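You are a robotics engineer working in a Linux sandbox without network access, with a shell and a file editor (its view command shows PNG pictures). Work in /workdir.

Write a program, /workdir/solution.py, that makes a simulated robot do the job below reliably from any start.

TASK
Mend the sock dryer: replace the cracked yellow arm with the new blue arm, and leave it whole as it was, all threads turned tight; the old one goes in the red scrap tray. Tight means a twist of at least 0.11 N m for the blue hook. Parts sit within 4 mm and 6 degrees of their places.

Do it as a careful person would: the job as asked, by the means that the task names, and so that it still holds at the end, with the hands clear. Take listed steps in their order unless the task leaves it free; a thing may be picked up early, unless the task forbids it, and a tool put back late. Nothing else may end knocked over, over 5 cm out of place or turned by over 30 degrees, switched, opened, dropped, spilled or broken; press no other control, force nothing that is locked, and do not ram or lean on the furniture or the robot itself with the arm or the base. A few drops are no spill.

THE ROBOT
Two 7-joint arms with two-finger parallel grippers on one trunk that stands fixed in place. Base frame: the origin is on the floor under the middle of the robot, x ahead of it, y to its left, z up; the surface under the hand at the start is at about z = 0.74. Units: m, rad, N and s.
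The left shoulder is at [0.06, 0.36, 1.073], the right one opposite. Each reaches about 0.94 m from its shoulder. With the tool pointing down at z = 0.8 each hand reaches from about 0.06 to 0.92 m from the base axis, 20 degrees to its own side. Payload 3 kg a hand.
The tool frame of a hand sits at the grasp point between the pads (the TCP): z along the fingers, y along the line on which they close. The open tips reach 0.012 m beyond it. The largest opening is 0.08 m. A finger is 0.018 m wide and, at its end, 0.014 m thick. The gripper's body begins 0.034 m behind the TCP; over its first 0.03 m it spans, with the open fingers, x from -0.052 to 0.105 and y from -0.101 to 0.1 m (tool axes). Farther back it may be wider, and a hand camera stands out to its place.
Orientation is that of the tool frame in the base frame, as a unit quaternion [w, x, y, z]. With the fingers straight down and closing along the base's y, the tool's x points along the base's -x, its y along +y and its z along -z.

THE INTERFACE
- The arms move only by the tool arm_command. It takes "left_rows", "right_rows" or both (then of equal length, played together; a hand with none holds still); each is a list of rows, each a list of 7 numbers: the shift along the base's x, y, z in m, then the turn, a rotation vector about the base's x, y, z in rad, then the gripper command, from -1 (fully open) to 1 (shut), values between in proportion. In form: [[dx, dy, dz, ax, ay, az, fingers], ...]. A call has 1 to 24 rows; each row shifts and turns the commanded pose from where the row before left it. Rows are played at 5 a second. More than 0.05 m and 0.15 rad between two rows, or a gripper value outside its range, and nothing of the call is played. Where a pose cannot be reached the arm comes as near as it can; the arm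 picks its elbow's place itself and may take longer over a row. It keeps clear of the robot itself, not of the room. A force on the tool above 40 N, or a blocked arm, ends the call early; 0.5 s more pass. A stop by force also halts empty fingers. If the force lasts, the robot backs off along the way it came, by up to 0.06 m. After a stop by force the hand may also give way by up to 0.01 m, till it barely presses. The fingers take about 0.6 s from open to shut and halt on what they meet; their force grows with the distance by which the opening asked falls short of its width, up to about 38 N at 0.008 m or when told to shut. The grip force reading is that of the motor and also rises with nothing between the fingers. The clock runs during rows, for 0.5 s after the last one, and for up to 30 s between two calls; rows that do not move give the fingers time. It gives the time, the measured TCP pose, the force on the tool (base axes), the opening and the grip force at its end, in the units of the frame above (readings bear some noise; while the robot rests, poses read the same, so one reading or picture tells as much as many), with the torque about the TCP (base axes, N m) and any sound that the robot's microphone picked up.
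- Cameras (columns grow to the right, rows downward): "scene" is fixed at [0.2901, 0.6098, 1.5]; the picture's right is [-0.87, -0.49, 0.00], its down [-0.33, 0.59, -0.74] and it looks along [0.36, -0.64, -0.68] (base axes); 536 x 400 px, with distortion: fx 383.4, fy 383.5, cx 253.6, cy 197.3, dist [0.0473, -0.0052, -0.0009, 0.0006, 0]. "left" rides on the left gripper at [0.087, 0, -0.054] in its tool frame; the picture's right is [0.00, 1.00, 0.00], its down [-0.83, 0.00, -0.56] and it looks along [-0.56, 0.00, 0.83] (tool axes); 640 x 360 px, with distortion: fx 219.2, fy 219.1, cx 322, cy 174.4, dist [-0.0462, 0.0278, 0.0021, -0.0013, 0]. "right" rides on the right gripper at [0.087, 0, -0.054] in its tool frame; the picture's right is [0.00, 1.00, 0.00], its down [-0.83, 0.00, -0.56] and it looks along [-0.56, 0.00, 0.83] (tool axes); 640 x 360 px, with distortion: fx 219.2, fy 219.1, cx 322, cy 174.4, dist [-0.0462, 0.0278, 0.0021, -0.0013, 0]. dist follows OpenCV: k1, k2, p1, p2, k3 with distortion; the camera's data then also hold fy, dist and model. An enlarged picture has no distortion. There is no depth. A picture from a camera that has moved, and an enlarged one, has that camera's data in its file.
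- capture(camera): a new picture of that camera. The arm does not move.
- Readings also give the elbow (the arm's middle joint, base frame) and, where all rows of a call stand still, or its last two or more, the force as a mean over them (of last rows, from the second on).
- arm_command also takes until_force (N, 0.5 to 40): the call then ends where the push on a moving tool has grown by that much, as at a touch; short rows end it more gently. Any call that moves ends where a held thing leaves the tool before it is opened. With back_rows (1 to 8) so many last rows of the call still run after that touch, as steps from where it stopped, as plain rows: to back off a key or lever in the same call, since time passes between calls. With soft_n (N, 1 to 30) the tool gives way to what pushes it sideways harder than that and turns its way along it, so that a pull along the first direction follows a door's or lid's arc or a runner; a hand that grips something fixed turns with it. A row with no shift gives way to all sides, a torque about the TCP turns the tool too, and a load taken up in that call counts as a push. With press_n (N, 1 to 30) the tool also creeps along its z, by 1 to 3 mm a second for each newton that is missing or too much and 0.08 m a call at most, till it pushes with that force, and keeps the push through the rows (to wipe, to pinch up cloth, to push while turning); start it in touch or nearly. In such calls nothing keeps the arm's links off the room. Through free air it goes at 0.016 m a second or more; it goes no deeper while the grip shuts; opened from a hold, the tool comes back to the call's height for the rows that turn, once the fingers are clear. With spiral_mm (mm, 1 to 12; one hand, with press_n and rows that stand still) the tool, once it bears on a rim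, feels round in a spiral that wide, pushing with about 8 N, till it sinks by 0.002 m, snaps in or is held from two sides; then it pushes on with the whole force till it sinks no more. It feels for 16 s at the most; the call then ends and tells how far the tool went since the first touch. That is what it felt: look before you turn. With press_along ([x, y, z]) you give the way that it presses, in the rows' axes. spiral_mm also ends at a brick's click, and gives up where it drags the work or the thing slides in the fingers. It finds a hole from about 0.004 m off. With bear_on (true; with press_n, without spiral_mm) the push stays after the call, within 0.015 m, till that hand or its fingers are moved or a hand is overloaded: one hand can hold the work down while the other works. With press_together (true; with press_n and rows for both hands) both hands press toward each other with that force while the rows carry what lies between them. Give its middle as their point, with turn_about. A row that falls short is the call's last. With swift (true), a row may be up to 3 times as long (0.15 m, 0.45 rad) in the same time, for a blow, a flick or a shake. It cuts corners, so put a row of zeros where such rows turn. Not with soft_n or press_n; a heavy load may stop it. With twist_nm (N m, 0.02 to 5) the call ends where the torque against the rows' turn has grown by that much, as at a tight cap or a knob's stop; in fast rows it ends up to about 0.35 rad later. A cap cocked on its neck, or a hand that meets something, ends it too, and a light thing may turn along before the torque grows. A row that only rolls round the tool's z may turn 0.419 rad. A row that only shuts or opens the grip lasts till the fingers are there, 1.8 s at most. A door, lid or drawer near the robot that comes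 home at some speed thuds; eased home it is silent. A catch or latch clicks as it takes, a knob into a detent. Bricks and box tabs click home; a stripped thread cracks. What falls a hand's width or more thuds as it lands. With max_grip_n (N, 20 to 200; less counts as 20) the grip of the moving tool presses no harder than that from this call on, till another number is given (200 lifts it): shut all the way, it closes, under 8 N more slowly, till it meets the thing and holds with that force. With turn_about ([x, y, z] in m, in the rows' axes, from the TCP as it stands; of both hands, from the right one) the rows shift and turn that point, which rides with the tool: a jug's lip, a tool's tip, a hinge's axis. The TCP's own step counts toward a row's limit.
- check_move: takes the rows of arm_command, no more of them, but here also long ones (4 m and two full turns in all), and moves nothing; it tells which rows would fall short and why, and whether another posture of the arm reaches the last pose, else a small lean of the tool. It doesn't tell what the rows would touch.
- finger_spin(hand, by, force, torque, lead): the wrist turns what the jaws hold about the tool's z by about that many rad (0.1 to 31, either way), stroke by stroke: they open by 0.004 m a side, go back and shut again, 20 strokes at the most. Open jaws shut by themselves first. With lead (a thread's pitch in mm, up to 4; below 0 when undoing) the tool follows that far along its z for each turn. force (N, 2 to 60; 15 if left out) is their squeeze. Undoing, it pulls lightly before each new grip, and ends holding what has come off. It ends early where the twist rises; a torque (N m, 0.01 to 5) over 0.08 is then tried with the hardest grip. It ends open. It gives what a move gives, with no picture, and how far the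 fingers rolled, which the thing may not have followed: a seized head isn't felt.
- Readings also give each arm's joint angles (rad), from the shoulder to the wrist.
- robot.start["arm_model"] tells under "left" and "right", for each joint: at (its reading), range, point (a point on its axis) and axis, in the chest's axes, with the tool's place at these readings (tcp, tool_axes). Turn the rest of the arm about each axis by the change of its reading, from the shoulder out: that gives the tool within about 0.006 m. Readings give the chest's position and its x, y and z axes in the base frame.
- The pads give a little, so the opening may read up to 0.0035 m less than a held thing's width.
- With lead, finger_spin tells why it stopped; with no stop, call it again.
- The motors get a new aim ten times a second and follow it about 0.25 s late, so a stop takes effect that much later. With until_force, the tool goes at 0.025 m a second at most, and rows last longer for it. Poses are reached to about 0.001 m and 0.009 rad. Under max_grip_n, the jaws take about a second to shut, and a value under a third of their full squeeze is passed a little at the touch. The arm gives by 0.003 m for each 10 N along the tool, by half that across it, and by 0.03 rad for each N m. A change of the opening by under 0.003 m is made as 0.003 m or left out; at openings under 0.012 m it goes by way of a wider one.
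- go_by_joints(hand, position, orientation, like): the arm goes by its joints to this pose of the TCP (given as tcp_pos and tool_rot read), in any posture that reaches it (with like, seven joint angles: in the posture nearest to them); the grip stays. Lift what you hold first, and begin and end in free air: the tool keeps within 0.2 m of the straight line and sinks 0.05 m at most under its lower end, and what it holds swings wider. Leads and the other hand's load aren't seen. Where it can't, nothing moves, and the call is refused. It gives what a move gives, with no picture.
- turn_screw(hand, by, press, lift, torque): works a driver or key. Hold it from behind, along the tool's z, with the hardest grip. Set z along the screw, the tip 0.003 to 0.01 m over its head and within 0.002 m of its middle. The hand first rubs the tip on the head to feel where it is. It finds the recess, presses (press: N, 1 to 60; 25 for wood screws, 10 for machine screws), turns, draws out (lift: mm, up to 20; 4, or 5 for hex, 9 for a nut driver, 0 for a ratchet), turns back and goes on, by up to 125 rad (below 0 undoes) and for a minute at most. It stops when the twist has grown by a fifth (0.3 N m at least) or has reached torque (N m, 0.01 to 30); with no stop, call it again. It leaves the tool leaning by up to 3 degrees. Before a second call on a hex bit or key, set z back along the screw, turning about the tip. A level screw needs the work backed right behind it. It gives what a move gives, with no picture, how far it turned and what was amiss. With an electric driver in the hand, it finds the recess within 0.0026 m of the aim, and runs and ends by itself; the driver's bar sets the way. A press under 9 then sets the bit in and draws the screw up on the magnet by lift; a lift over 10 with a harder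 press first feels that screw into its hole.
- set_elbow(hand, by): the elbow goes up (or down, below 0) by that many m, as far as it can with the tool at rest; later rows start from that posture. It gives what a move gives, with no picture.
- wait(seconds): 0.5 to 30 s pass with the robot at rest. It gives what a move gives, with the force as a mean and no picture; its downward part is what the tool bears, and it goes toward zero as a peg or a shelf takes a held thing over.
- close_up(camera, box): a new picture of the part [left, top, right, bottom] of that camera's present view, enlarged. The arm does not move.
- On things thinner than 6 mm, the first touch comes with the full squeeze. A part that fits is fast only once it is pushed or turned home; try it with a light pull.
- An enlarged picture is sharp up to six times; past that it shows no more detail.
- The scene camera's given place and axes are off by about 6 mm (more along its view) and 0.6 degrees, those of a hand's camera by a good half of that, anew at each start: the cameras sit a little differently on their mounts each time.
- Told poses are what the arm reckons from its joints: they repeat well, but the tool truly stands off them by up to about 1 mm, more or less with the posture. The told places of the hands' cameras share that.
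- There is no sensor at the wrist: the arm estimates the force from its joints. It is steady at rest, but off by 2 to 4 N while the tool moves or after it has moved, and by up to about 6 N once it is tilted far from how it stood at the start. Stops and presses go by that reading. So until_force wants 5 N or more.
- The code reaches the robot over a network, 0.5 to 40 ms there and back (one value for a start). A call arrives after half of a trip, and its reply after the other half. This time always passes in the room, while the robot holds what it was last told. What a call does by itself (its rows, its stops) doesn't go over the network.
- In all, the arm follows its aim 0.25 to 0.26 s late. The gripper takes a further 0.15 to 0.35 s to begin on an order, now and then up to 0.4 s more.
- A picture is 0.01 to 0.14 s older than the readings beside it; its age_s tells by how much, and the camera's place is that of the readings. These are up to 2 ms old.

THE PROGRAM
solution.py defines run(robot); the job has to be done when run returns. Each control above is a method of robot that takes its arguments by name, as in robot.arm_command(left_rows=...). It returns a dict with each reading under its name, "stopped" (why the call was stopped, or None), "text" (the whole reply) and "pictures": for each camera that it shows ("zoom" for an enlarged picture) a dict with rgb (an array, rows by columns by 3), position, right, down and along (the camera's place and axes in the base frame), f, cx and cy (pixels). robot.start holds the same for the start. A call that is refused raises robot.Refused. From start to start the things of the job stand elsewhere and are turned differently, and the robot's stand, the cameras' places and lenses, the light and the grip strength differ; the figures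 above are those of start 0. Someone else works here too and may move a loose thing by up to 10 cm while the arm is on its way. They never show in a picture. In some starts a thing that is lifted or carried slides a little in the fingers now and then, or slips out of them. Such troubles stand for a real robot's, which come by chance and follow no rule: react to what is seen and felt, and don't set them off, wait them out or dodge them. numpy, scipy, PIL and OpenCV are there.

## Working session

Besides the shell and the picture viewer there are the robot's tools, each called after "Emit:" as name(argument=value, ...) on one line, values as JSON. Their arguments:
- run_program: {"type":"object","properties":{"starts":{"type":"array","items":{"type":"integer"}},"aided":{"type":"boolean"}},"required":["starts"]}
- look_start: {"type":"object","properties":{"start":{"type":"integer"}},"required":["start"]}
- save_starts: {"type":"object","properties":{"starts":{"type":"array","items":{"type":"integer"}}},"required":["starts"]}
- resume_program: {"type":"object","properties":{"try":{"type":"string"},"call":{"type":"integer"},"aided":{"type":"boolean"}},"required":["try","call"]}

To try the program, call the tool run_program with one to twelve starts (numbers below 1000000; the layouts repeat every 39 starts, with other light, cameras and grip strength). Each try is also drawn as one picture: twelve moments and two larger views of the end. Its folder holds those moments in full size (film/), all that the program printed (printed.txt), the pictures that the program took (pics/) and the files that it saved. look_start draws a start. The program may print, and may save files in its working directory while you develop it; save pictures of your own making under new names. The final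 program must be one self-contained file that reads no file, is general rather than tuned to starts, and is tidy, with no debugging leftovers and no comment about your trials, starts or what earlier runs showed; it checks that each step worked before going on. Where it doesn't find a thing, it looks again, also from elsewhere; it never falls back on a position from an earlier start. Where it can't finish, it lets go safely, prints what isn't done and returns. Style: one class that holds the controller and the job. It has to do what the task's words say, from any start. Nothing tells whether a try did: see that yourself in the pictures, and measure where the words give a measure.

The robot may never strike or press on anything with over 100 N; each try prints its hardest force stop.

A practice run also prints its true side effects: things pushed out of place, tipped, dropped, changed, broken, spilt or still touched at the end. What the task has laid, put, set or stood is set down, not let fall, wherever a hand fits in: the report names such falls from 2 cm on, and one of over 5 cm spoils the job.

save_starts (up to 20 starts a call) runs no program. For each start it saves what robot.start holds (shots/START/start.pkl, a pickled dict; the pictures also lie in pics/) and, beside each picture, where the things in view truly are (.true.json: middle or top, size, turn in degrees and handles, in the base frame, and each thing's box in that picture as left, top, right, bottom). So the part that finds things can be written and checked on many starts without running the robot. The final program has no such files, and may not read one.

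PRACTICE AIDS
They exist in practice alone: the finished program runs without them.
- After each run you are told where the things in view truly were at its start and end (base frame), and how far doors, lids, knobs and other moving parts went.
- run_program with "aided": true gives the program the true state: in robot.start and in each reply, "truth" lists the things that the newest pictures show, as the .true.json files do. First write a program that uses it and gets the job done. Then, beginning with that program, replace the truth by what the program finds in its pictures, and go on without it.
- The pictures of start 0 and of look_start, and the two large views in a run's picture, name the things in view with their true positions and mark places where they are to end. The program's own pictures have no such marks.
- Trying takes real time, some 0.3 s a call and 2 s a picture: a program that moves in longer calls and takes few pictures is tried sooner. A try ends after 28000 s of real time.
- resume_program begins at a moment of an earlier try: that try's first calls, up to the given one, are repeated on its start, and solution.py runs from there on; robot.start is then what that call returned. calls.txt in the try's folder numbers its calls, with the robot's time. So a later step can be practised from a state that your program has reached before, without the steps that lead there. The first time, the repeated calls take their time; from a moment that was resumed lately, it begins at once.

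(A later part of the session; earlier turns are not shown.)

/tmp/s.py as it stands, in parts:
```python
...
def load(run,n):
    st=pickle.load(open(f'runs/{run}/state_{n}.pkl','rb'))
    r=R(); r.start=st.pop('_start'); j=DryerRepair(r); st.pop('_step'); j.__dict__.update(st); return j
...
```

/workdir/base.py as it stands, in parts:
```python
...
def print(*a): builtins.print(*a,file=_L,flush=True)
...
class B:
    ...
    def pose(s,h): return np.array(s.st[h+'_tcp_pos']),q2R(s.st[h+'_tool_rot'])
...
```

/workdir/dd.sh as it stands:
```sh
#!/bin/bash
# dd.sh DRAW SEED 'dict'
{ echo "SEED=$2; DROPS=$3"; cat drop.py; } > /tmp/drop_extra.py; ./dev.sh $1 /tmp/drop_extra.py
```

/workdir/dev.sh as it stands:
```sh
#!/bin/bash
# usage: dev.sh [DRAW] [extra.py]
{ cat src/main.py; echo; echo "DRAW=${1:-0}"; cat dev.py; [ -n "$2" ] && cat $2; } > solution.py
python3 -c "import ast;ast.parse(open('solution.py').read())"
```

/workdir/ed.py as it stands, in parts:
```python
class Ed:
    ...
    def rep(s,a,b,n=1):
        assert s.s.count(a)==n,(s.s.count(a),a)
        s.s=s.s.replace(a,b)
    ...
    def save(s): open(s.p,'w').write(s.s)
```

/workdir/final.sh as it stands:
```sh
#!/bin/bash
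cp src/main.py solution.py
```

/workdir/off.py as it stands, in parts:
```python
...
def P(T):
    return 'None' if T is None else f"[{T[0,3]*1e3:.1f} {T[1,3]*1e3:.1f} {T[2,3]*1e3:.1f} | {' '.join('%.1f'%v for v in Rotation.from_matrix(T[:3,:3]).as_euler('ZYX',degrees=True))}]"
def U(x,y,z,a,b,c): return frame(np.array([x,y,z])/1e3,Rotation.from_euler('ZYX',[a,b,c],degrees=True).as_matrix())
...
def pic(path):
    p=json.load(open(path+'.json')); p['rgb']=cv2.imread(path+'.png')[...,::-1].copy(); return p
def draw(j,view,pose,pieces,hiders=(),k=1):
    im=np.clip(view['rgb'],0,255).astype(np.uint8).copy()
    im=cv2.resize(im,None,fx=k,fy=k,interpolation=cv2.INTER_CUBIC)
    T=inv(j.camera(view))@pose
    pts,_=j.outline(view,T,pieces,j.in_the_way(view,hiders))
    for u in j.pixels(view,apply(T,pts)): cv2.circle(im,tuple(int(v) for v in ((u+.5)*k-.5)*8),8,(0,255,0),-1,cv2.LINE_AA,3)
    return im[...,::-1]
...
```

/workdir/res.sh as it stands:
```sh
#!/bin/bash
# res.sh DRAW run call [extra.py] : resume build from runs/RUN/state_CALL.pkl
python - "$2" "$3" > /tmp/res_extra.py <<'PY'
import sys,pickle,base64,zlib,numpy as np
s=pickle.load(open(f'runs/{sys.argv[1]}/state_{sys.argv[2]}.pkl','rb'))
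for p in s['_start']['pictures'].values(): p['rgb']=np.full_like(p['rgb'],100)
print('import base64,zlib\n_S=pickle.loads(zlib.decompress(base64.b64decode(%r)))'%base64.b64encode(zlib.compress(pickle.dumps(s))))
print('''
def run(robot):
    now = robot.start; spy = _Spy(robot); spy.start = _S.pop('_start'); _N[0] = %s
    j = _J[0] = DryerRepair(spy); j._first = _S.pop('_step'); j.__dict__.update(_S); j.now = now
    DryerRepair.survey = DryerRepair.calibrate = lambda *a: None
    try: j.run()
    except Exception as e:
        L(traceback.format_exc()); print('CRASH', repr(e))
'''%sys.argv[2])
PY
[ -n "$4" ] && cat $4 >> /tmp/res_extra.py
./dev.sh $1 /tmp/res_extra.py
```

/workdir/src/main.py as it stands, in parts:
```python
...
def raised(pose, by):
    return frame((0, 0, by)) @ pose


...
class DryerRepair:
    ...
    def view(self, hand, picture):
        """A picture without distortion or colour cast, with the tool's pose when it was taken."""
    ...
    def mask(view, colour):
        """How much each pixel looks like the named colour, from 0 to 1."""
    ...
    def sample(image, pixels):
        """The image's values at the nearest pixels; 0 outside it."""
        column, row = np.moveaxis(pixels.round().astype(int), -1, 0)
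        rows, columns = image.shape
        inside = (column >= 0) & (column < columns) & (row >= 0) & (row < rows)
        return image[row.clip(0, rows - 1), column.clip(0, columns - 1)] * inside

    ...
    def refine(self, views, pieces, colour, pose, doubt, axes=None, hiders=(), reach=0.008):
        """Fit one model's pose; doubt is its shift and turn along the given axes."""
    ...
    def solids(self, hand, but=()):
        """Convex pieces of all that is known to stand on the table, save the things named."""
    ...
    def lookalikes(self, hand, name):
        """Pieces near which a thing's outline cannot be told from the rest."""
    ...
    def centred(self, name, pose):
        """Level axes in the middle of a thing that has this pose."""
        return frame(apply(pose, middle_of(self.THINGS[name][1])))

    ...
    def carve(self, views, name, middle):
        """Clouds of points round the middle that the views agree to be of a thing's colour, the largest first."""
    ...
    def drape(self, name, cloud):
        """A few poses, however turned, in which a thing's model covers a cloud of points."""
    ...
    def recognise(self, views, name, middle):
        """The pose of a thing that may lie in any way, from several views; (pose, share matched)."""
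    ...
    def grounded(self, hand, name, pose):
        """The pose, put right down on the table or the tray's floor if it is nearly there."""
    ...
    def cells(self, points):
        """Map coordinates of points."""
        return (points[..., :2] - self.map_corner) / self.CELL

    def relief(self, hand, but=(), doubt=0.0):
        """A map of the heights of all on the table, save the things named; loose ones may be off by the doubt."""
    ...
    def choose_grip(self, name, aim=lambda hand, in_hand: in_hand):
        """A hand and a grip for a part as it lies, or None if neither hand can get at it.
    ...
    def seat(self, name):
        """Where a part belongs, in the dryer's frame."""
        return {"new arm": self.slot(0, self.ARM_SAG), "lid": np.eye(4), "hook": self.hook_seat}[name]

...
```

```bash
cd /workdir && cat > /tmp/o163.py <<'E'
import sys; sys.path.insert(0,'/tmp')
from s import *
j=load('086_start163',190); D='runs/086_start163/pics/'
j.now=j.robot.start
print({k:P(v) for k,v in j.pose.items()})
ims=[]
for ns in ((226,229,231),(252,254,256)):
    views=[dict(j.view('left',pic(D+f'{n}_left')),opening=.08) for n in ns]
    mid=np.array([.68,.42,.8])
    t=time.time(); p,s=j.recognise(views,'old arm',mid); print(P(p),s,time.time()-t)
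    for c in j.carve(views,'old arm',mid):
        print('cloud',len(c),c.mean(0),c.std(0))
        for q in j.drape('old arm',c):
            q2,s2=j.refine(views,j.THINGS['old arm'][1],'yellow',q,(.005,.005,.005,.15,.15,.15),j.centred('old arm',q))
            print('  ',P(q),P(q2),round(s2,2))
    ims.append(np.vstack([draw(j,v,p,j.THINGS['old arm'][1]) for v in views]))
    if len(ims)==1: ims.append(np.vstack([np.dstack([np.uint8(j.mask(v,'yellow')*255)]*3) for v in views]))
cv2.imwrite('m.png',np.hstack(ims))
E
./py /tmp/o163.py
```

```text
{'new arm': '[596.0 -281.3 830.5 | -0.1 0.0 -0.0]', 'tray': '[675.8 399.0 738.5 | -177.7 0.0 0.0]', 'hook': '[524.1 -166.5 738.5 | 90.3 0.1 0.1]', 'lid': '[525.8 225.7 738.6 | 149.9 -0.1 0.0]', 'old arm': '[724.7 443.1 928.0 | -155.7 31.3 -1.4]'}
[722.5 474.7 747.1 | -73.8 -9.6 -143.1] 0.5254476438561907 4.463943004608154
cloud 2918 [0.7283 0.3978 0.7763] [0.0229 0.0383 0.026 ]
   [703.4 479.3 749.3 | -64.9 -3.8 -149.5] [722.5 474.7 747.1 | -73.8 -9.6 -143.1] 0.53
   [773.7 321.8 758.2 | 113.0 1.9 152.2] [772.7 321.9 761.4 | 109.1 3.6 154.0] 0.57
   [770.3 311.7 774.4 | 122.1 -16.2 -24.7] [767.5 316.1 776.9 | 117.0 -12.2 -25.7] 0.46
   [692.0 472.5 778.1 | -72.0 -14.1 27.8] [699.4 470.7 793.4 | -70.4 -4.3 23.7] 0.44
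[792.4 333.6 744.9 | 123.2 -9.6 141.4] 0.5095524799958298 4.375670671463013
cloud 3934 [0.7241 0.3955 0.7783] [0.0292 0.036  0.0277]
   [790.4 335.8 740.3 | 127.2 -11.1 142.9] [792.4 333.6 744.9 | 123.2 -9.6 141.4] 0.51
   [694.5 479.8 757.5 | -59.9 0.1 -143.7] [703.2 481.0 756.0 | -62.6 -2.0 -141.3] 0.35
   [790.5 318.5 754.1 | 139.7 -24.9 -41.4] [791.4 320.2 753.1 | 138.0 -25.9 -43.6] 0.53
   [682.5 469.6 781.2 | -71.6 -11.7 39.2] [679.6 466.0 779.3 | -69.9 -10.1 48.3] 0.26
   [694.7 482.3 752.5 | -82.9 -28.0 43.7] [700.5 484.4 751.0 | -84.2 -29.2 42.3] 0.31
   [661.8 402.5 848.3 | -23.0 38.8 47.1] [665.1 409.4 849.8 | -26.6 37.9 42.2] 0.32
```

View /workdir/m.png

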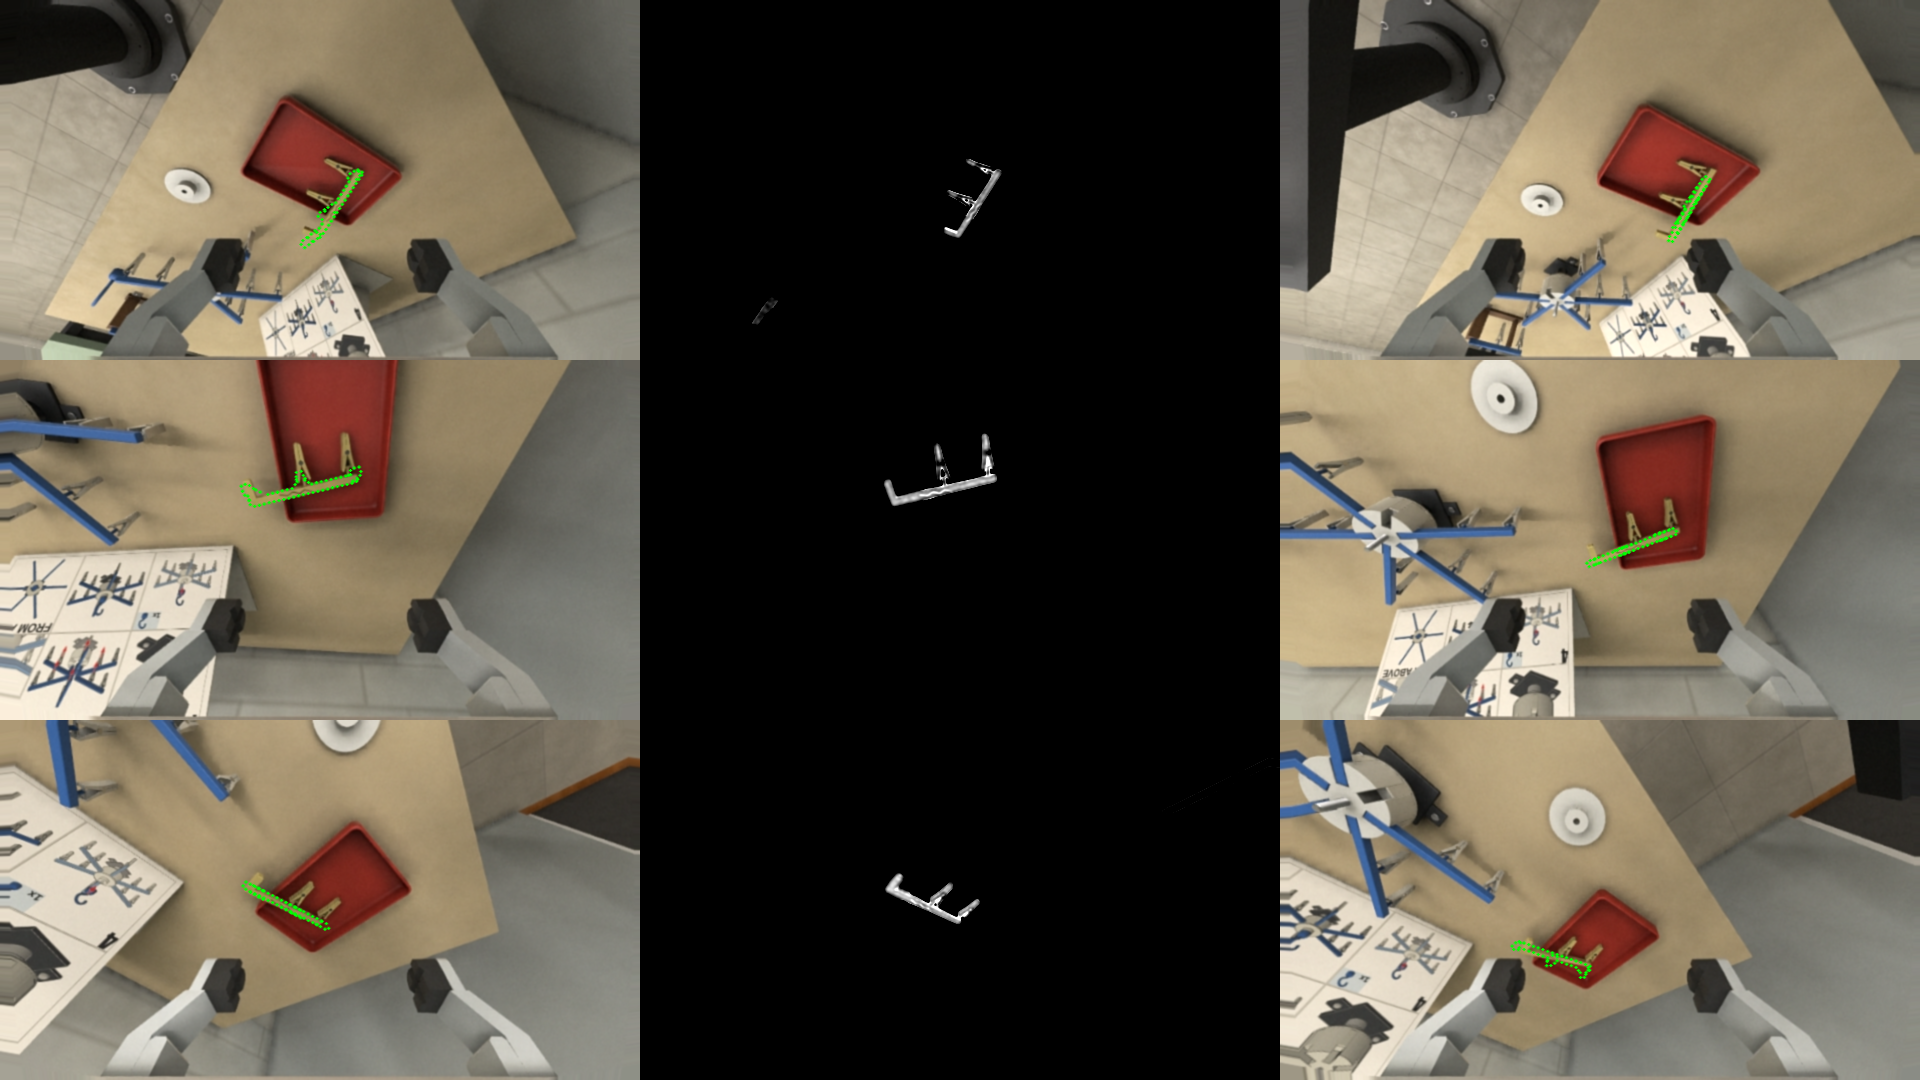

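```bash
cd /workdir && cp src/main.py src/main_086.py && cat ed.py && python - <<'E'
from ed import Ed
e=Ed()
e.rep("for pieces in (self.solids(hand, [name]), self.lookalikes(hand, name)))","for pieces in (self.solids(hand, [name, \"tray\"]), self.lookalikes(hand, name)))")
e.save()
E
cat >> /tmp/o163.py <<'E'
for ns in ((226,229,231),(252,254,256)):
    views=[dict(j.view('left',pic(D+f'{n}_left')),opening=.08) for n in ns]
    for q in (U(777.8,334.7,749.3,110.6,0.1,90.0),U(789.8,343.6,746.4,115.2,0.1,90.0)):
        q2,s2=j.refine(views,j.THINGS['old arm'][1],'yellow',q,(.02,.02,.02,.2,.2,.15),j.centred('old arm',q),reach=.016)
        print('loose',P(q2),round(s2,2))
E
./py /tmp/o163.py
```

```text
class Ed:
    def __init__(s,p='src/main.py'): s.p=p; s.s=open(p).read()
    def rep(s,a,b,n=1):
        assert s.s.count(a)==n,(s.s.count(a),a)
        s.s=s.s.replace(a,b)
    def fn(s,name,text):
        """replace a method"""
        import re
        a=s.s.index(f'    def {name}(')
        m=re.compile(r'\n\n(    def |    @|    # ---|\ndef )').search(s.s,a)
        s.s=s.s[:a]+text.strip('\n')+s.s[m.start():]
    def save(s): open(s.p,'w').write(s.s)
{'new arm': '[596.0 -281.3 830.5 | -0.1 0.0 -0.0]', 'tray': '[675.8 399.0 738.5 | -177.7 0.0 0.0]', 'hook': '[524.1 -166.5 738.5 | 90.3 0.1 0.1]', 'lid': '[525.8 225.7 738.6 | 149.9 -0.1 0.0]', 'old arm': '[724.7 443.1 928.0 | -155.7 31.3 -1.4]'}
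[764.1 330.0 784.7 | 104.9 14.0 90.9] 0.7849812703802517 4.557677984237671
cloud 1264 [0.7379 0.3938 0.7654] [0.0188 0.0408 0.0157]
   [765.2 327.1 780.9 | 103.0 14.7 103.9] [764.1 330.0 784.7 | 104.9 14.0 90.9] 0.78
   [722.6 475.0 740.9 | -71.3 -12.5 -117.4] [723.2 475.5 747.7 | -73.4 -11.8 -110.0] 0.44
   [716.3 477.1 742.9 | -68.3 -7.3 -136.7] [727.4 472.5 737.6 | -75.2 -13.1 -143.8] 0.53
   [703.7 476.6 757.6 | -73.5 -13.3 35.3] [712.4 478.1 762.0 | -74.1 -10.7 25.6] 0.7
   [751.6 328.1 789.1 | 109.1 10.2 -38.2] [751.4 330.1 795.4 | 103.8 15.0 -34.2] 0.58
[765.1 328.5 783.0 | 103.7 14.4 94.4] 0.8101205120394885 4.670620441436768
cloud 1458 [0.7409 0.3939 0.763 ] [0.0208 0.0391 0.0144]
   [719.9 480.0 739.0 | -66.3 -8.0 -127.8] [723.5 481.9 743.4 | -69.3 -6.3 -130.7] 0.54
   [701.4 474.6 755.9 | -72.3 -13.0 46.8] [709.4 474.5 757.3 | -74.9 -13.1 44.1] 0.4
   [775.3 332.7 771.3 | 107.8 11.6 108.3] [765.1 328.5 783.0 | 103.7 14.4 94.4] 0.81
   [756.7 326.6 782.0 | 113.1 6.9 -50.7] [751.0 326.9 790.8 | 107.8 10.1 -45.9] 0.48
loose [764.2 330.1 784.7 | 104.9 13.8 90.1] 0.78
loose [764.3 330.1 784.6 | 105.0 13.8 90.2] 0.78
loose [764.4 329.2 783.5 | 104.2 13.8 89.8] 0.79
loose [764.4 328.6 783.7 | 103.8 14.3 91.8] 0.81
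```

```bash
cd /workdir && python - <<'E'
from ed import Ed
e=Ed()
e.rep('''        guesses += [(pose, 0.15, 0) for cloud in self.carve(views, name, middle) for pose in self.drape(name, cloud)]
        guesses = [guess for guess in guesses if guess[0] is not None]
        if name.endswith("arm"):    # it may have dropped back into the slot or onto the rack
            guesses += [(seat, 0.005, 0.1) for seat in (self.dryer[views[0]["hand"]] @ self.seat("new arm"), self.rack)
                        if norm(self.centred(name, seat)[:2, 3] - middle[:2]) < 0.1]
''','''        guesses = [guess for guess in guesses if guess[0] is not None]
        if name.endswith("arm"):    # it may lean on something, or have dropped back into the slot or onto the rack
            guesses += [(self.refine(views, pieces, colour, pose, (0.02, 0.02, 0.02, 0.2, 0.2, 0.15),
                                     self.centred(name, pose), others, 0.016)[0], 0.15, 0) for pose, _, _ in guesses]
            guesses += [(seat, 0.005, 0.1) for seat in (self.dryer[views[0]["hand"]] @ self.seat("new arm"), self.rack)
                        if norm(self.centred(name, seat)[:2, 3] - middle[:2]) < 0.1]
        guesses += [(pose, 0.15, 0) for cloud in self.carve(views, name, middle) for pose in self.drape(name, cloud)]
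''')
e.rep('''norm(middle[:2] - hub[:2]) < 0.02:
''','''norm(middle[:2] - hub[:2]) < 0.05:
''')
e.save()
E
cat runs/086_start153/printed.txt; ls runs/086_start153; awk '/DROP old arm/{f=1} f' runs/086_start153/log.txt | cut -c1-210 | head -60
```

```text
Trouble: the lid slipped out of the right hand.
Trouble: the old arm slipped out of the left hand.
Giving up: neither hand can get at the old arm. Not done: scrap the old arm, fit the new arm, put the lid back, screw the hook tight.
calls.txt
film
film.png
log.txt
pics
printed.txt
solution.py
state_124.pkl
state_140.pkl
state_148.pkl
state_168.pkl
state_26.pkl
 271.9 #168    DROP old arm row 8/24 at [15.0 83.6 143.7 | 158.0 -5.2 -0.0] hub [ 0.68  -0.101]
 271.9 #168  ! scrap RuntimeError('the old arm slipped out of the left hand')
 271.9 #168  > locate(right, old arm)
 271.9 #168    > hunt(right, old arm, [0.6198 0.0133 0.8557])
 280.1 #173         TRUTH hub lid [0.552, 0.042, 0.749] -89.0 0
 280.1 #173         TRUTH cracked yellow arm [0.58, 0.017, 0.751] 84.0 100
 284.8 #177      < recognise() = ([607.4 -63.5 743.3 | 84.3 -0.2 90.2], 0.6289) 
 284.8 #177    < hunt = ([607.4 -63.5 743.3 | 84.3 -0.2 90.2], 0.6289) 
 284.8 #177  > locate(right, tray)
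 292.6 #179    < glance() = ([680.6 235.2 741.5 | 0.0 -0.7 0.1], 0.6602) 
 292.6 #179  < is_scrapped() = False 
 292.6 #179  > scrap(old arm)
 292.6 #179    > fetch(old arm, f, left)
 292.6 #179      < choose_grip() = None 
 292.6 #179      > rake_out(old arm)
 292.6 #179        < choose_grip() = (right, ([-11.0 0.0 75.0 | 180.0 0.0 180.0], 0.0080)) 
 292.6 #179        < plan_stroke() = ([576.9 -22.0 749.5 | 180.0 -20.1 0.0], [619.4 80.6 749.5 | 180.0 -20.1 0.0], [641.0 21.0 743.3 | 82.5 -0.2 90.2]) 
 292.6 #179        < plan_stroke() = ([576.9 -22.0 749.5 | 180.0 -20.1 0.0], [619.4 80.6 749.5 | 180.0 -20.1 0.0], [641.0 21.0 743.3 | 82.5 -0.2 90.2]) 
 292.6 #179        > locate(right, hook)
 316.9 #181          < glance() = ([510.6 -308.6 740.1 | 58.8 0.1 -0.1], 0.9231) 
 319.2 #183          < examine() = ([511.3 -308.0 740.2 | 60.1 -0.0 -0.1], 0.8734) 
 319.2 #184          < examine() = ([511.8 -308.1 739.8 | -119.7 0.0 0.0], 0.6695) 
 319.2 #184        > fetch(hook, f, right)
 319.2 #184          < choose_grip() = (right, ([-11.0 0.0 75.0 | 180.0 0.0 180.0], 0.0080)) 
 319.2 #184          > pick_up(right, hook, ([-11.0 0.0 75.0 | 180.0 0.0 180.0], 0.0080))
 326.0 #188            < examine() = ([511.1 -307.8 740.0 | 60.0 0.1 -0.0], 0.8772) 
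 328.2 #191            < settle(right, [505.7 -317.2 845.0 | -120.0 -0.1 -180.0]) = None tcp [505.7 -316.8 845.2 | 59.7 0.2 0.1] F[-1.5, -2.5, -0.4] M[0.24, -0.1, 0.05] op 0.0295
 330.7 #192            < feel(right, [505.7 -317.2 815.0 | -120.0 -0.1 -180.0]) = 0.0008 tcp [505.7 -316.5 814.7 | 60.4 0.2 0.1] F[-0.4, -2.0, -0.3] M[0.23, -0.13, -0.1] op 0.0295
 333.5 #194            closed 0.0078
 336.8 #195          < feel(right, [505.6 -316.9 859.6 | -119.6 0.3 -179.6], 15) = 0.0009 tcp [505.5 -317.1 860.5 | 60.4 -0.3 -0.4] F[-1.1, 0.5, 1.0] M[-0.03, -0.2, -0.03] op 0.0078
 336.8 #195        < fetch = right 
 336.8 #195        > draw_rake(right, old arm)
 336.8 #195          < plan_stroke() = ([576.9 -22.0 749.5 | 0.0 20.1 0.0], [619.4 80.6 749.5 | 0.0 20.1 0.0], [641.0 21.0 743.3 | 82.5 -0.2 90.2]) 
 353.2 #198             TRUTH blue hook [0.591, -0.022, 0.89] 180.0 20
 353.2 #198          < examine() = ([577.0 -22.6 848.8 | -0.1 18.4 0.0], 0.6075) 
 353.2 #200          < examine() = ([577.9 -22.7 844.8 | 1.0 16.2 -0.2], 0.6066) 
 353.2 #201          < examine() = ([577.6 -22.6 845.3 | -0.3 17.2 -0.1], 0.6239) 
 353.2 #203          < examine() = ([577.8 -22.7 845.1 | -0.1 16.4 -0.1], 0.6415) 
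 353.2 #203          grip change(tool frame) [1.9 -0.2 4.3 | 0.1 -3.0 0.1] now [577.6 -22.6 845.3 | -0.3 17.2 -0.1]
 356.4 #206          < settle(right, [595.7 -21.8 916.4 | -179.8 -22.7 179.8]) = None tcp [595.9 -21.7 916.3 | 0.4 22.7 0.3] F[-2.1, -0.4, -0.2] M[-0.09, -0.12, -0.1] op 0.0078
 362.4 #208          < feel(right, [595.7 -21.8 826.4 | -179.8 -22.7 179.8], 6) = 0.0012 tcp [596.4 -22.0 827.4 | 0.4 22.7 0.3] F[-0.3, -0.5, -1.4] M[-0.06, 0.06, 0.07] op 0.0078
 369.4 #210          < feel(right, [638.2 80.8 827.6 | -179.8 -22.7 179.8], 7) = 0.0019 tcp [636.7 79.7 827.6 | -0.2 22.8 0.2] F[-0.9, -2.1, 0.5] M[0.11, -0.06, -0.19] op 0.0078
 375.5 #212          < feel(right, [636.7 79.7 917.6 | 179.8 -22.8 179.8], 15) = 0.0010 tcp [637.1 79.9 918.5 | -0.0 22.7 0.3] F[-0.8, 0.1, -2.1] M[-0.01, 0.11, -0.04] op 0.0078
 375.5 #212        < draw_rake = True 
 375.5 #212        > locate(right, old arm)
 379.4 #215             TRUTH hub lid [0.55, 0.052, 0.749] -87.0 0
 379.4 #215             TRUTH blue hook [0.65, 0.001, 0.958] -141.0 1
 379.4 #215             TRUTH cracked yellow arm [0.609, 0.087, 0.748] 113.0 94
 379.4 #215             TRUTH red scrap tray [0.68, 0.246, 0.755] -92.0 0
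 379.4 #215          < glance() = ([673.2 32.7 743.2 | 114.3 -0.2 90.3], 0.5222) 
 379.4 #215        < choose_grip() = None 
 379.4 #215        > draw_rake(right, old arm)
 379.4 #215          < plan_stroke() = None 
 379.4 #215        < draw_rake = False 
 379.4 #215        > take_off(hook)
 379.4 #215          > fetch(hook, f, right)
 379.4 #215          < fetch = right 
 379.4 #215          > put_aside(right, right)
 379.4 #215            < free_place() = [511.9 -307.0 740.2 | 60.0 0.0 0.0] 
 397.8 #219               TRUTH blue hook [0.512, -0.307, 0.846] -120.0 3
```

View /workdir/runs/086_start153/film.png

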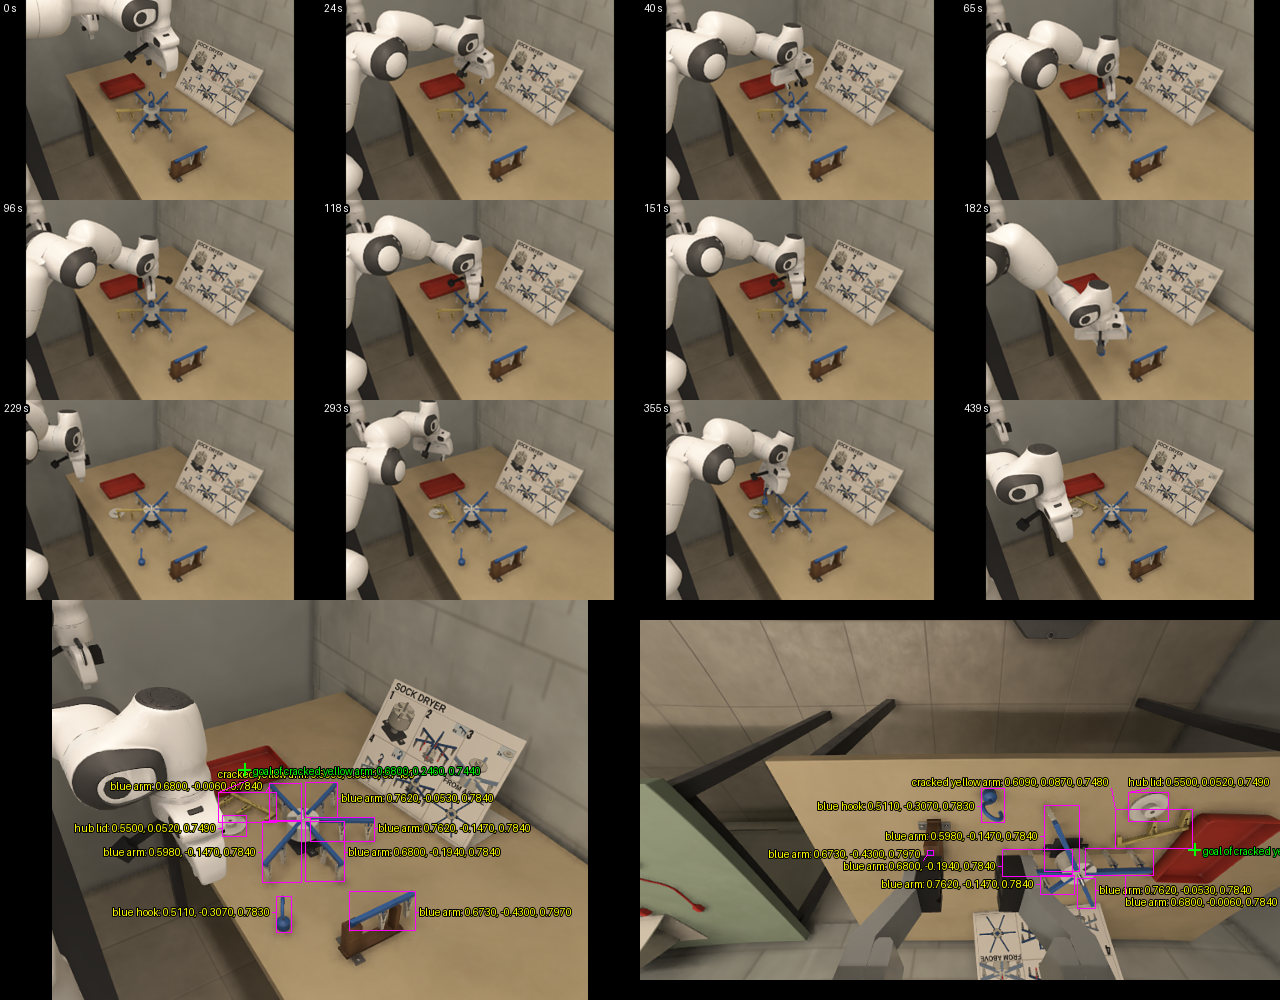

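```bash
cd /workdir && tail -12 runs/086_start153/log.txt | cut -c1-200; cat > /tmp/o153.py <<'E'
import sys; sys.path.insert(0,'/tmp')
from s import *
j=load('086_start153',168); j.now=j.robot.start
print({k:P(v) for k,v in j.pose.items()},j.table)
for q in (U(607.4,-63.5,743.3,84.3,-0.2,90.2),U(673.2,32.7,743.2,114.3,-0.2,90.3)):
    g=j.grounded('right','old arm',q); print(P(g))
    for p in (g,raised(q,.0025)):
        j.pose['old arm']=p
        c=j.choose_grip('old arm',j.tray_place); print(P(p),c and (c[0],P(p@c[1][0])))
E
./py /tmp/o153.py
```

```text
 413.1 #232        > locate(right, old arm)
 415.7 #234          < glance() = ([671.4 29.4 743.0 | 113.0 -0.3 90.3], 0.6053) 
 415.7 #234      < choose_grip() = None 
 415.7 #234      > rake_out(old arm)
 415.7 #234        < choose_grip() = (right, ([-11.0 0.0 75.0 | 180.0 0.0 180.0], 0.0080)) 
 415.7 #234        < plan_stroke() = None 
 415.7 #234        < plan_stroke() = None 
 415.7 #234      ! rake_out LookupError('neither hand can get at the old arm')
 415.7 #234    ! fetch LookupError('neither hand can get at the old arm')
 415.7 #234  ! scrap LookupError('neither hand can get at the old arm')
 415.7 #234  > withdraw()
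 439.3 #235  cpu 81.277735155
{'new arm': '[597.7 -433.8 832.2 | 0.3 -0.0 -0.0]', 'tray': '[680.6 235.2 740.2 | -0.0 0.0 0.0]', 'hook': '[511.5 -308.3 740.3 | 60.0 0.1 -0.1]', 'lid': '[553.2 42.2 740.5 | 150.2 -0.3 0.3]', 'old arm': '[695.1 -17.2 883.0 | 158.0 -5.2 -0.0]'} 0.7402182553212125
[607.4 -63.5 743.3 | 84.3 -0.2 90.2]
[607.4 -63.5 743.3 | 84.3 -0.2 90.2] None
[607.4 -63.5 745.8 | 84.3 -0.2 90.2] None
[673.2 32.7 743.2 | 114.3 -0.2 90.3]
[673.2 32.7 743.2 | 114.3 -0.2 90.3] None
[673.2 32.7 745.7 | 114.3 -0.2 90.3] ('left', '[563.9 141.3 753.5 | 24.3 0.3 -179.8]')
```

```bash
cd /workdir && python - <<'E'
from ed import Ed
e=Ed()
e.rep('''floor = self.sample(self.relief(hand, [name]), self.cells(corners))''','''floor = self.sample(self.relief(hand, [name, "lid"]), self.cells(corners))''')
e.rep('''if abs(gap) < 0.0045 else pose''','''if gap < 0.0045 else pose''')
e.save()
E
./py /tmp/o153.py; cat /tmp/mc.py
```

```text
{'new arm': '[597.7 -433.8 832.2 | 0.3 -0.0 -0.0]', 'tray': '[680.6 235.2 740.2 | -0.0 0.0 0.0]', 'hook': '[511.5 -308.3 740.3 | 60.0 0.1 -0.1]', 'lid': '[553.2 42.2 740.5 | 150.2 -0.3 0.3]', 'old arm': '[695.1 -17.2 883.0 | 158.0 -5.2 -0.0]'} 0.7402182553212125
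[607.4 -63.5 745.2 | 84.3 -0.2 90.2]
[607.4 -63.5 745.2 | 84.3 -0.2 90.2] None
[607.4 -63.5 745.8 | 84.3 -0.2 90.2] None
[673.2 32.7 745.2 | 114.3 -0.2 90.3]
[673.2 32.7 745.2 | 114.3 -0.2 90.3] ('left', '[563.9 141.3 753.0 | 24.3 0.3 -179.8]')
[673.2 32.7 745.7 | 114.3 -0.2 90.3] ('left', '[563.9 141.3 753.5 | 24.3 0.3 -179.8]')
import sys; sys.path.insert(0,'/tmp')
from s import *
from multiprocessing import Pool
STATES=[('047_start20',238),('047_start35',230),('047_start12',None),('047_start31',None),('045_start6',None),('047_start30',None)]
def base(k):
    run,n=STATES[k%len(STATES)]
    ns=sorted(int(p.split('_')[-1][:-4]) for p in glob.glob(f'runs/{run}/state_*.pkl'))
    j=load(run,n or ns[-1]); return run,j
def trial(a):
    kind,seed=a; name,roll={'up':('lid',0),'flip':('lid',np.pi),'hook':('hook',1.74),'new':('new arm',np.pi/2),'old':('old arm',np.pi/2)}[kind]
    run,j=base(seed); rng=np.random.default_rng(seed); hub=j.dryer['right'][:3,3]
    j.pose['tray']=j.grounded('left','tray',j.pose['tray']); j.held={}; j.lost=set()
    t=j.pose['tray'][:3,3]
    j.pose['old arm']=frame(t+(.073,-.005,.009),(0,0,np.pi))@frame(turn=(np.pi/2,0,0))
    j.pose['hook']=frame(hub+(-.155,-.215,-.081)); j.pose['lid']=frame(hub+(-.157,.18,-.081))
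    j.pose['new arm']=j.dryer['right']@j.slot(0,j.ARM_SAG) if name!='old arm' else j.rack
    if name=='hook': j.pose['lid']=j.dryer['right']
    corners=np.vstack(j.pieces(name)); rel=j.relief('right',[name])
    rel[norm(j.map_corner+j.CELL*np.dstack(np.mgrid[:j.CELLS,:j.CELLS][::-1])-hub[:2],axis=2)<.18]=j.table
    for _ in range(2000):
        T=frame(turn=(0,0,rng.uniform(0,6.3)))@frame(turn=(roll*(1 if name=='lid' else rng.choice([1,-1])),0,0))
        c=apply(T,corners); r=rng.uniform(.07,.26); an=np.radians(rng.uniform(90,320))
        T=frame(np.r_[hub[:2]+r*np.array([np.cos(an),np.sin(an)])-middle_of([c])[:2],j.table-c[:,2].min()])@T
        pts=apply(T,filling(j.pieces(name))); hi=pts[pts[:,2]>j.table+.0085,:2]
        pegs=np.array([apply(j.dryer['right']@j.slot(k),p.mean(0))[:2] for k in range(name.endswith('arm'),6) for p in j.PEGS[1::2]])
        if norm(hi[:,None]-pegs,axis=2).min()>.006 and norm(pts[:,:2]-hub[:2],axis=1).min()>.042 and j.sample(rel,j.cells(pts)).max()<j.table+.002 and pts[:,0].min()>hub[0]-.3: break
    j.pose[name]=T
    s=f'{kind} {seed} {run[4:]} r {r:.3f} an {np.degrees(an):.0f}: '
    t0=time.process_time()
    if j.choose_grip(name): return s+'grip'
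    hands=sorted(j.SIDE,key=lambda h:j.stretch(h,T)); n=0
    for rnd in range(3):
        T=j.pose[name]
        rake,hand=next(((rk,h) for rk in j.RAKES if rk!=name and norm((j.pose[rk]-j.dryer['left'])[:2,3])>.1 and j.choose_grip(rk) for h in hands if j.plan_stroke(h,rk,inv(j.top_grips(rk)[0][0]),name)),(None,None))
        if not rake: return s+' NO PLAN'
        s+=f'{rake} {hand} '; keep=j.pose.pop(rake)
        for k in range(6):
            st=j.plan_stroke(hand,rake,inv(j.top_grips(rake)[0][0]),name)
            if st is None: break
            j.pose[name]=st[2]; s+=f'[{norm((st[1]-st[0])[:3,3])*1e3:.0f}{"L" if tilt(st[0])>.1 else ""}->{norm(j.centred(name,st[2])[:2,3]-hub[:2])*1e3:.0f}]'
            if j.choose_grip(name): return s+f' ok {time.process_time()-t0:.0f}s'
        j.pose[rake]=keep
    return s+' FAIL'
if __name__=='__main__':
    cv2.setNumThreads(1)
    n=int(sys.argv[2])
    with Pool(4) as p:
        for kind in sys.argv[1].split(','):
            out=p.map(trial,[(kind,k) for k in range(n)],1)
            print(kind,'grip',sum(o.endswith('grip') for o in out),'raked',sum(' ok ' in o for o in out),'of',n,'max t',max([int(o.split()[-1][:-1]) for o in out if ' ok ' in o]+[0]))
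            for o in out:
                if 'NO PLAN' in o or 'FAIL' in o: print('   ',o,flush=True)
```

```bash
cd /workdir; ./dd.sh 0 7 '{0:0.2,1:0.25,2:0.3,3:0.4,4:0.25,5:0.8}'; (OMP_NUM_THREADS=1 timeout 1500 ./py /tmp/mc.py old,new,hook,up,flip 24 > /tmp/mc.out 2>&1 &) ; echo ok
```

```text
ok
```

Emit:
run_program(starts=[161,163,153], aided=true)

```text
start 161: the program ran to its end; ended at 881 s after 563 calls; force stops 0; side effects: none; picture: runs/087_start161/film.png
truly, at the start (base frame, m): blue arm middle [0.73, -0.095, 0.785], turned -90.0 degrees; blue arm middle [0.812, -0.047, 0.785], turned -30.0 degrees; blue arm middle [0.812, 0.047, 0.785], turned 30.0 degrees; blue arm middle [0.73, 0.095, 0.785], turned 90.0 degrees; blue arm middle [0.723, -0.33, 0.797], turned 0.0 degrees; blue arm middle [0.648, -0.047, 0.785], turned -150.0 degrees; hub lid middle [0.73, 0.0, 0.83], turned -90.0 degrees; blue hook middle [0.73, 0.0, 0.882], turned -90.0 degrees; cracked yellow arm middle [0.648, 0.047, 0.785], turned 150.0 degrees; scrap tray top [0.73, 0.34, 0.744], turned -90.0 degrees
truly, at the end (base frame, m): blue arm middle [0.73, -0.095, 0.785], turned -90.0 degrees; blue arm middle [0.812, -0.047, 0.785], turned -30.0 degrees; blue arm middle [0.812, 0.047, 0.785], turned 30.0 degrees; blue arm middle [0.73, 0.095, 0.785], turned 90.0 degrees; blue arm middle [0.648, 0.048, 0.785], turned 150.0 degrees; blue arm middle [0.648, -0.047, 0.785], turned -150.0 degrees; hub lid middle [0.729, 0.0, 0.83], turned -92.0 degrees; blue hook middle [0.73, 0.0, 0.882], turned -87.0 degrees; cracked yellow arm middle [0.722, 0.305, 0.749], turned 177.0 degrees; scrap tray top [0.73, 0.34, 0.744], turned -90.0 degrees
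Trouble: the hook slipped out of the right hand.
Trouble: the lid slipped out of the right hand.
Trouble: the new arm slipped out of the right hand.
Trouble: the hook slipped out of the right hand.
The hook bore a twist of 0.40 N m.
The arm is replaced and the old one is in the tray. The hook is tight, 2.4 degrees askew.
The dryer is mended.

start 163: the program ran to its end; ended at 669 s after 421 calls; force stops 0; side effects: none; picture: runs/087_start163/film.png
truly, at the start (base frame, m): blue arm middle [0.68, -0.045, 0.785], turned -90.0 degrees; blue arm middle [0.762, 0.003, 0.785], turned -30.0 degrees; blue arm middle [0.762, 0.097, 0.785], turned 30.0 degrees; blue arm middle [0.68, 0.144, 0.785], turned 90.0 degrees; blue arm middle [0.673, -0.28, 0.797], turned 0.0 degrees; blue arm middle [0.598, 0.003, 0.785], turned -150.0 degrees; hub lid middle [0.68, 0.05, 0.83], turned -90.0 degrees; blue hook middle [0.68, 0.05, 0.882], turned -90.0 degrees; cracked yellow arm middle [0.598, 0.097, 0.785], turned 150.0 degrees; scrap tray top [0.68, 0.39, 0.744], turned -90.0 degrees
truly, at the end (base frame, m): blue arm middle [0.68, -0.045, 0.785], turned -90.0 degrees; blue arm middle [0.762, 0.003, 0.785], turned -30.0 degrees; blue arm middle [0.762, 0.097, 0.785], turned 30.0 degrees; blue arm middle [0.68, 0.144, 0.785], turned 90.0 degrees; blue arm middle [0.598, 0.097, 0.785], turned 150.0 degrees; blue arm middle [0.598, 0.002, 0.785], turned -150.0 degrees; hub lid middle [0.68, 0.049, 0.83], turned -89.0 degrees; blue hook middle [0.68, 0.05, 0.882], turned -86.0 degrees; cracked yellow arm middle [0.675, 0.358, 0.749], turned 178.0 degrees; scrap tray top [0.68, 0.39, 0.744], turned -90.0 degrees
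Trouble: the old arm slipped out of the left hand.
The hook bore a twist of 0.40 N m.
The arm is replaced and the old one is in the tray. The hook is tight, 3.4 degrees askew.
The dryer is mended.

start 153: the program ran to its end; ended at 945 s after 580 calls; force stops 0; side effects: none; picture: runs/087_start153/film.png
truly, at the start (base frame, m): blue arm middle [0.68, -0.195, 0.785], turned -90.0 degrees; blue arm middle [0.762, -0.147, 0.785], turned -30.0 degrees; blue arm middle [0.762, -0.053, 0.785], turned 30.0 degrees; blue arm middle [0.68, -0.005, 0.785], turned 90.0 degrees; blue arm middle [0.673, -0.43, 0.797], turned 0.0 degrees; blue arm middle [0.598, -0.147, 0.785], turned -150.0 degrees; hub lid middle [0.68, -0.1, 0.83], turned -90.0 degrees; blue hook middle [0.68, -0.1, 0.882], turned -90.0 degrees; cracked yellow arm middle [0.598, -0.053, 0.785], turned 150.0 degrees; scrap tray top [0.68, 0.24, 0.744], turned -90.0 degrees
truly, at the end (base frame, m): blue arm middle [0.68, -0.195, 0.785], turned -90.0 degrees; blue arm middle [0.762, -0.147, 0.785], turned -30.0 degrees; blue arm middle [0.762, -0.053, 0.785], turned 30.0 degrees; blue arm middle [0.68, -0.005, 0.785], turned 90.0 degrees; blue arm middle [0.598, -0.053, 0.785], turned 150.0 degrees; blue arm middle [0.598, -0.147, 0.785], turned -150.0 degrees; hub lid middle [0.68, -0.101, 0.83], turned -82.0 degrees; blue hook middle [0.68, -0.1, 0.882], turned -91.0 degrees; cracked yellow arm middle [0.684, 0.233, 0.749], turned 0.0 degrees; scrap tray top [0.684, 0.24, 0.744], turned -90.0 degrees
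Trouble: the lid slipped out of the right hand.
Trouble: the old arm slipped out of the left hand.
Trouble: the old arm slipped out of the left hand.
Trouble: the right hand cannot reach [0.608 0.225 0.814].
Trouble: the new arm slipped out of the right hand.
Trouble: the hook slipped out of the right hand.
The hook bore a twist of 0.30 N m.
The arm is replaced and the old one is in the tray. The hook is tight, 0.6 degrees askew.
The dryer is mended.
```

```bash
cd /workdir && grep -n "cannot reach" -B25 -A12 runs/087_start153/log.txt | cut -c1-230 | head -70; cat /tmp/mc.out; ./res.sh 0 086_start163 190
```

```text
148- 314.9 #191  ! scrap RuntimeError('the old arm slipped out of the left hand')
149- 314.9 #191  > locate(right, old arm)
150- 314.9 #191    > hunt(right, old arm, [0.6196 0.0119 0.8556])
151- 323.7 #196         TRUTH hub lid [0.554, 0.043, 0.749] -85.0 0
152- 323.7 #196         TRUTH cracked yellow arm [0.618, -0.01, 0.791] 150.0 85
153- 329.2 #200      < recognise() = ([691.1 -11.3 835.5 | 150.7 32.8 84.2], 0.7320) 
154- 329.2 #200    < hunt = ([691.1 -11.3 835.5 | 150.7 32.8 84.2], 0.7320) 
155- 329.2 #200  > locate(right, tray)
156- 337.5 #202    < glance() = ([681.0 235.2 741.5 | 0.0 -0.9 0.1], 0.6442) 
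157- 337.5 #202  < is_scrapped() = False 
158- 337.5 #202  > scrap(old arm)
159- 337.5 #202    > fetch(old arm, f, left)
160- 337.5 #202      < choose_grip() = (right, ([6.0 3.8 -25.8 | -90.0 -72.8 180.0], 0.0120)) 
161- 337.5 #202      > pick_up(right, old arm, ([6.0 3.8 -25.8 | -90.0 -72.8 180.0], 0.0120))
162- 346.1 #206        < examine() = ([690.1 -12.5 835.4 | 149.9 33.2 84.1], 0.7918) 
163- 349.0 #210        < settle(right, [661.2 -19.1 857.7 | 53.7 9.4 146.3]) = None tcp [661.0 -19.2 857.5 | -126.4 -9.1 33.8] F[1.6, -0.1, 1.0] M[-0.1, 0.13, 0.25] op 0.0343
164- 351.6 #211        < feel(right, [672.2 -32.2 833.1 | 53.7 9.4 146.3]) = 0.0010 tcp [672.5 -31.7 833.9 | -126.4 -9.1 33.8] F[-1.1, -1.7, -0.3] M[0.04, -0.23, 0.37] op 0.0343
165- 354.2 #213        closed 0.0092
166- 357.7 #214      < feel(right, [670.8 -30.3 877.7 | 53.8 9.5 146.6], 15) = 0.0032 tcp [673.1 -32.1 878.9 | -126.5 -9.5 33.6] F[-0.8, -1.5, -0.8] M[-0.1, -0.19, 0.33] op 0.0092
167- 357.7 #214    < fetch = right 
168- 357.7 #215    TEXT ['right hand out of reach, approached as far as the arm can: row 13 (row 13: the arm is stretched; short by 0.012 m and 0.105 rad)']
169- 361.0 #216    TEXT ['right hand out of reach, approached as far as the arm can: row 1 (row 1: the arm is stretched; short by 0.006 m and 0.052 rad)']
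170- 361.9 #217    TEXT ['right hand out of reach, approached as far as the arm can: row 1 (row 1: the arm is stretched; short by 0.003 m and 0.035 rad)']
171- 362.6 #218    TEXT ['right hand out of reach, approached as far as the arm can: row 2 (row 2: the arm is stretched; short by 0.012 m and 0.105 rad)']
172- 363.7 #219    TEXT ['right hand out of reach, approached as far as the arm can: row 2 (row 2: the arm is stretched; short by 0.011 m and 0.105 rad)']
173: 365.0 #219  ! scrap RuntimeError('the right hand cannot reach [0.608 0.225 0.814]')
174- 365.0 #219  > scrap(old arm)
175- 365.0 #219    > fetch(old arm, f, left)
176- 365.0 #219    < fetch = right 
177- 365.0 #220    TEXT ['right hand out of reach, approached as far as the arm can: row 4 (row 4: the arm is stretched; short by 0.012 m and 0.105 rad)']
178- 366.5 #221    TEXT ['right hand out of reach, approached as far as the arm can: row 3 (row 3: the arm is stretched; short by 0.006 m and 0.052 rad)']
179- 371.5 #223       TRUTH hub lid [0.547, 0.046, 0.749] -82.0 0
180- 371.5 #223       TRUTH cracked yellow arm [0.682, 0.234, 0.811] 0.0 90
181- 371.5 #223    < examine() = ([603.3 200.8 809.9 | 0.2 0.1 89.8], 0.7336) 
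182- 371.5 #223    grip change(tool frame) [-0.5 -0.3 -0.6 | -0.3 0.0 0.1] now [603.3 200.8 809.9 | 0.2 0.1 89.8]
183- 371.5 #224    < glance() = ([678.3 229.0 742.2 | -0.2 -0.7 -1.8], 0.7300) 
184- 371.5 #224    > put_down(right, [681.0 235.2 744.0 | 0.0 0.0 0.0])
185- 373.9 #227      STOP stopped in row 11 (right hand): the force on the tool changed by as much as was asked; the
old grip 12 raked 8 of 24 max t 21
    old 4 start6 r 0.173 an 298: hook right [78L->239] NO PLAN
    old 10 start6 r 0.096 an 248:  NO PLAN
    old 16 start6 r 0.074 an 291:  NO PLAN
    old 22 start6 r 0.258 an 286: hook right [57L->255] NO PLAN
new grip 14 raked 8 of 24 max t 21
    new 10 start6 r 0.096 an 248:  NO PLAN
    new 16 start6 r 0.074 an 291:  NO PLAN
hook grip 11 raked 11 of 24 max t 12
    hook 1 start35 r 0.097 an 308:  NO PLAN
    hook 4 start6 r 0.173 an 298:  NO PLAN
up grip 11 raked 10 of 24 max t 28
    up 2 start12 r 0.127 an 277:  NO PLAN
    up 4 start6 r 0.167 an 315: hook right [111L->251] NO PLAN
    up 10 start6 r 0.109 an 281:  NO PLAN
flip grip 13 raked 10 of 24 max t 28
    flip 13 start35 r 0.233 an 277: hook right [102->224] NO PLAN
```

Emit:
resume_program(try="086_start163", call=190, aided=true)

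```text
start 163: the program ran to its end; ended at 649 s after 235 calls; force stops 0; side effects: none; picture: runs/088_start163/film.png
truly, at the start (base frame, m): blue arm middle [0.68, -0.045, 0.785], turned -90.0 degrees; blue arm middle [0.762, 0.003, 0.785], turned -30.0 degrees; blue arm middle [0.762, 0.097, 0.785], turned 30.0 degrees; blue arm middle [0.68, 0.144, 0.785], turned 90.0 degrees; blue arm middle [0.673, -0.28, 0.797], turned 0.0 degrees; blue arm middle [0.598, 0.003, 0.785], turned -150.0 degrees; hub lid middle [0.68, 0.05, 0.83], turned -90.0 degrees; blue hook middle [0.68, 0.05, 0.882], turned -90.0 degrees; cracked yellow arm middle [0.598, 0.097, 0.785], turned 150.0 degrees; scrap tray top [0.68, 0.39, 0.744], turned -90.0 degrees
truly, at the end (base frame, m): blue arm middle [0.68, -0.045, 0.785], turned -90.0 degrees; blue arm middle [0.762, 0.003, 0.785], turned -30.0 degrees; blue arm middle [0.762, 0.097, 0.785], turned 30.0 degrees; blue arm middle [0.68, 0.144, 0.785], turned 90.0 degrees; blue arm middle [0.598, 0.097, 0.785], turned 150.0 degrees; blue arm middle [0.598, 0.002, 0.785], turned -150.0 degrees; hub lid middle [0.68, 0.05, 0.83], turned -90.0 degrees; blue hook middle [0.68, 0.05, 0.882], turned -87.0 degrees; cracked yellow arm middle [0.667, 0.429, 0.749], turned -170.0 degrees; scrap tray top [0.672, 0.431, 0.744], turned -80.0 degrees
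The hook bore a twist of 0.37 N m.
The arm is replaced and the old one is in the tray. The hook is tight, 2.1 degrees askew.
The dryer is mended.
```

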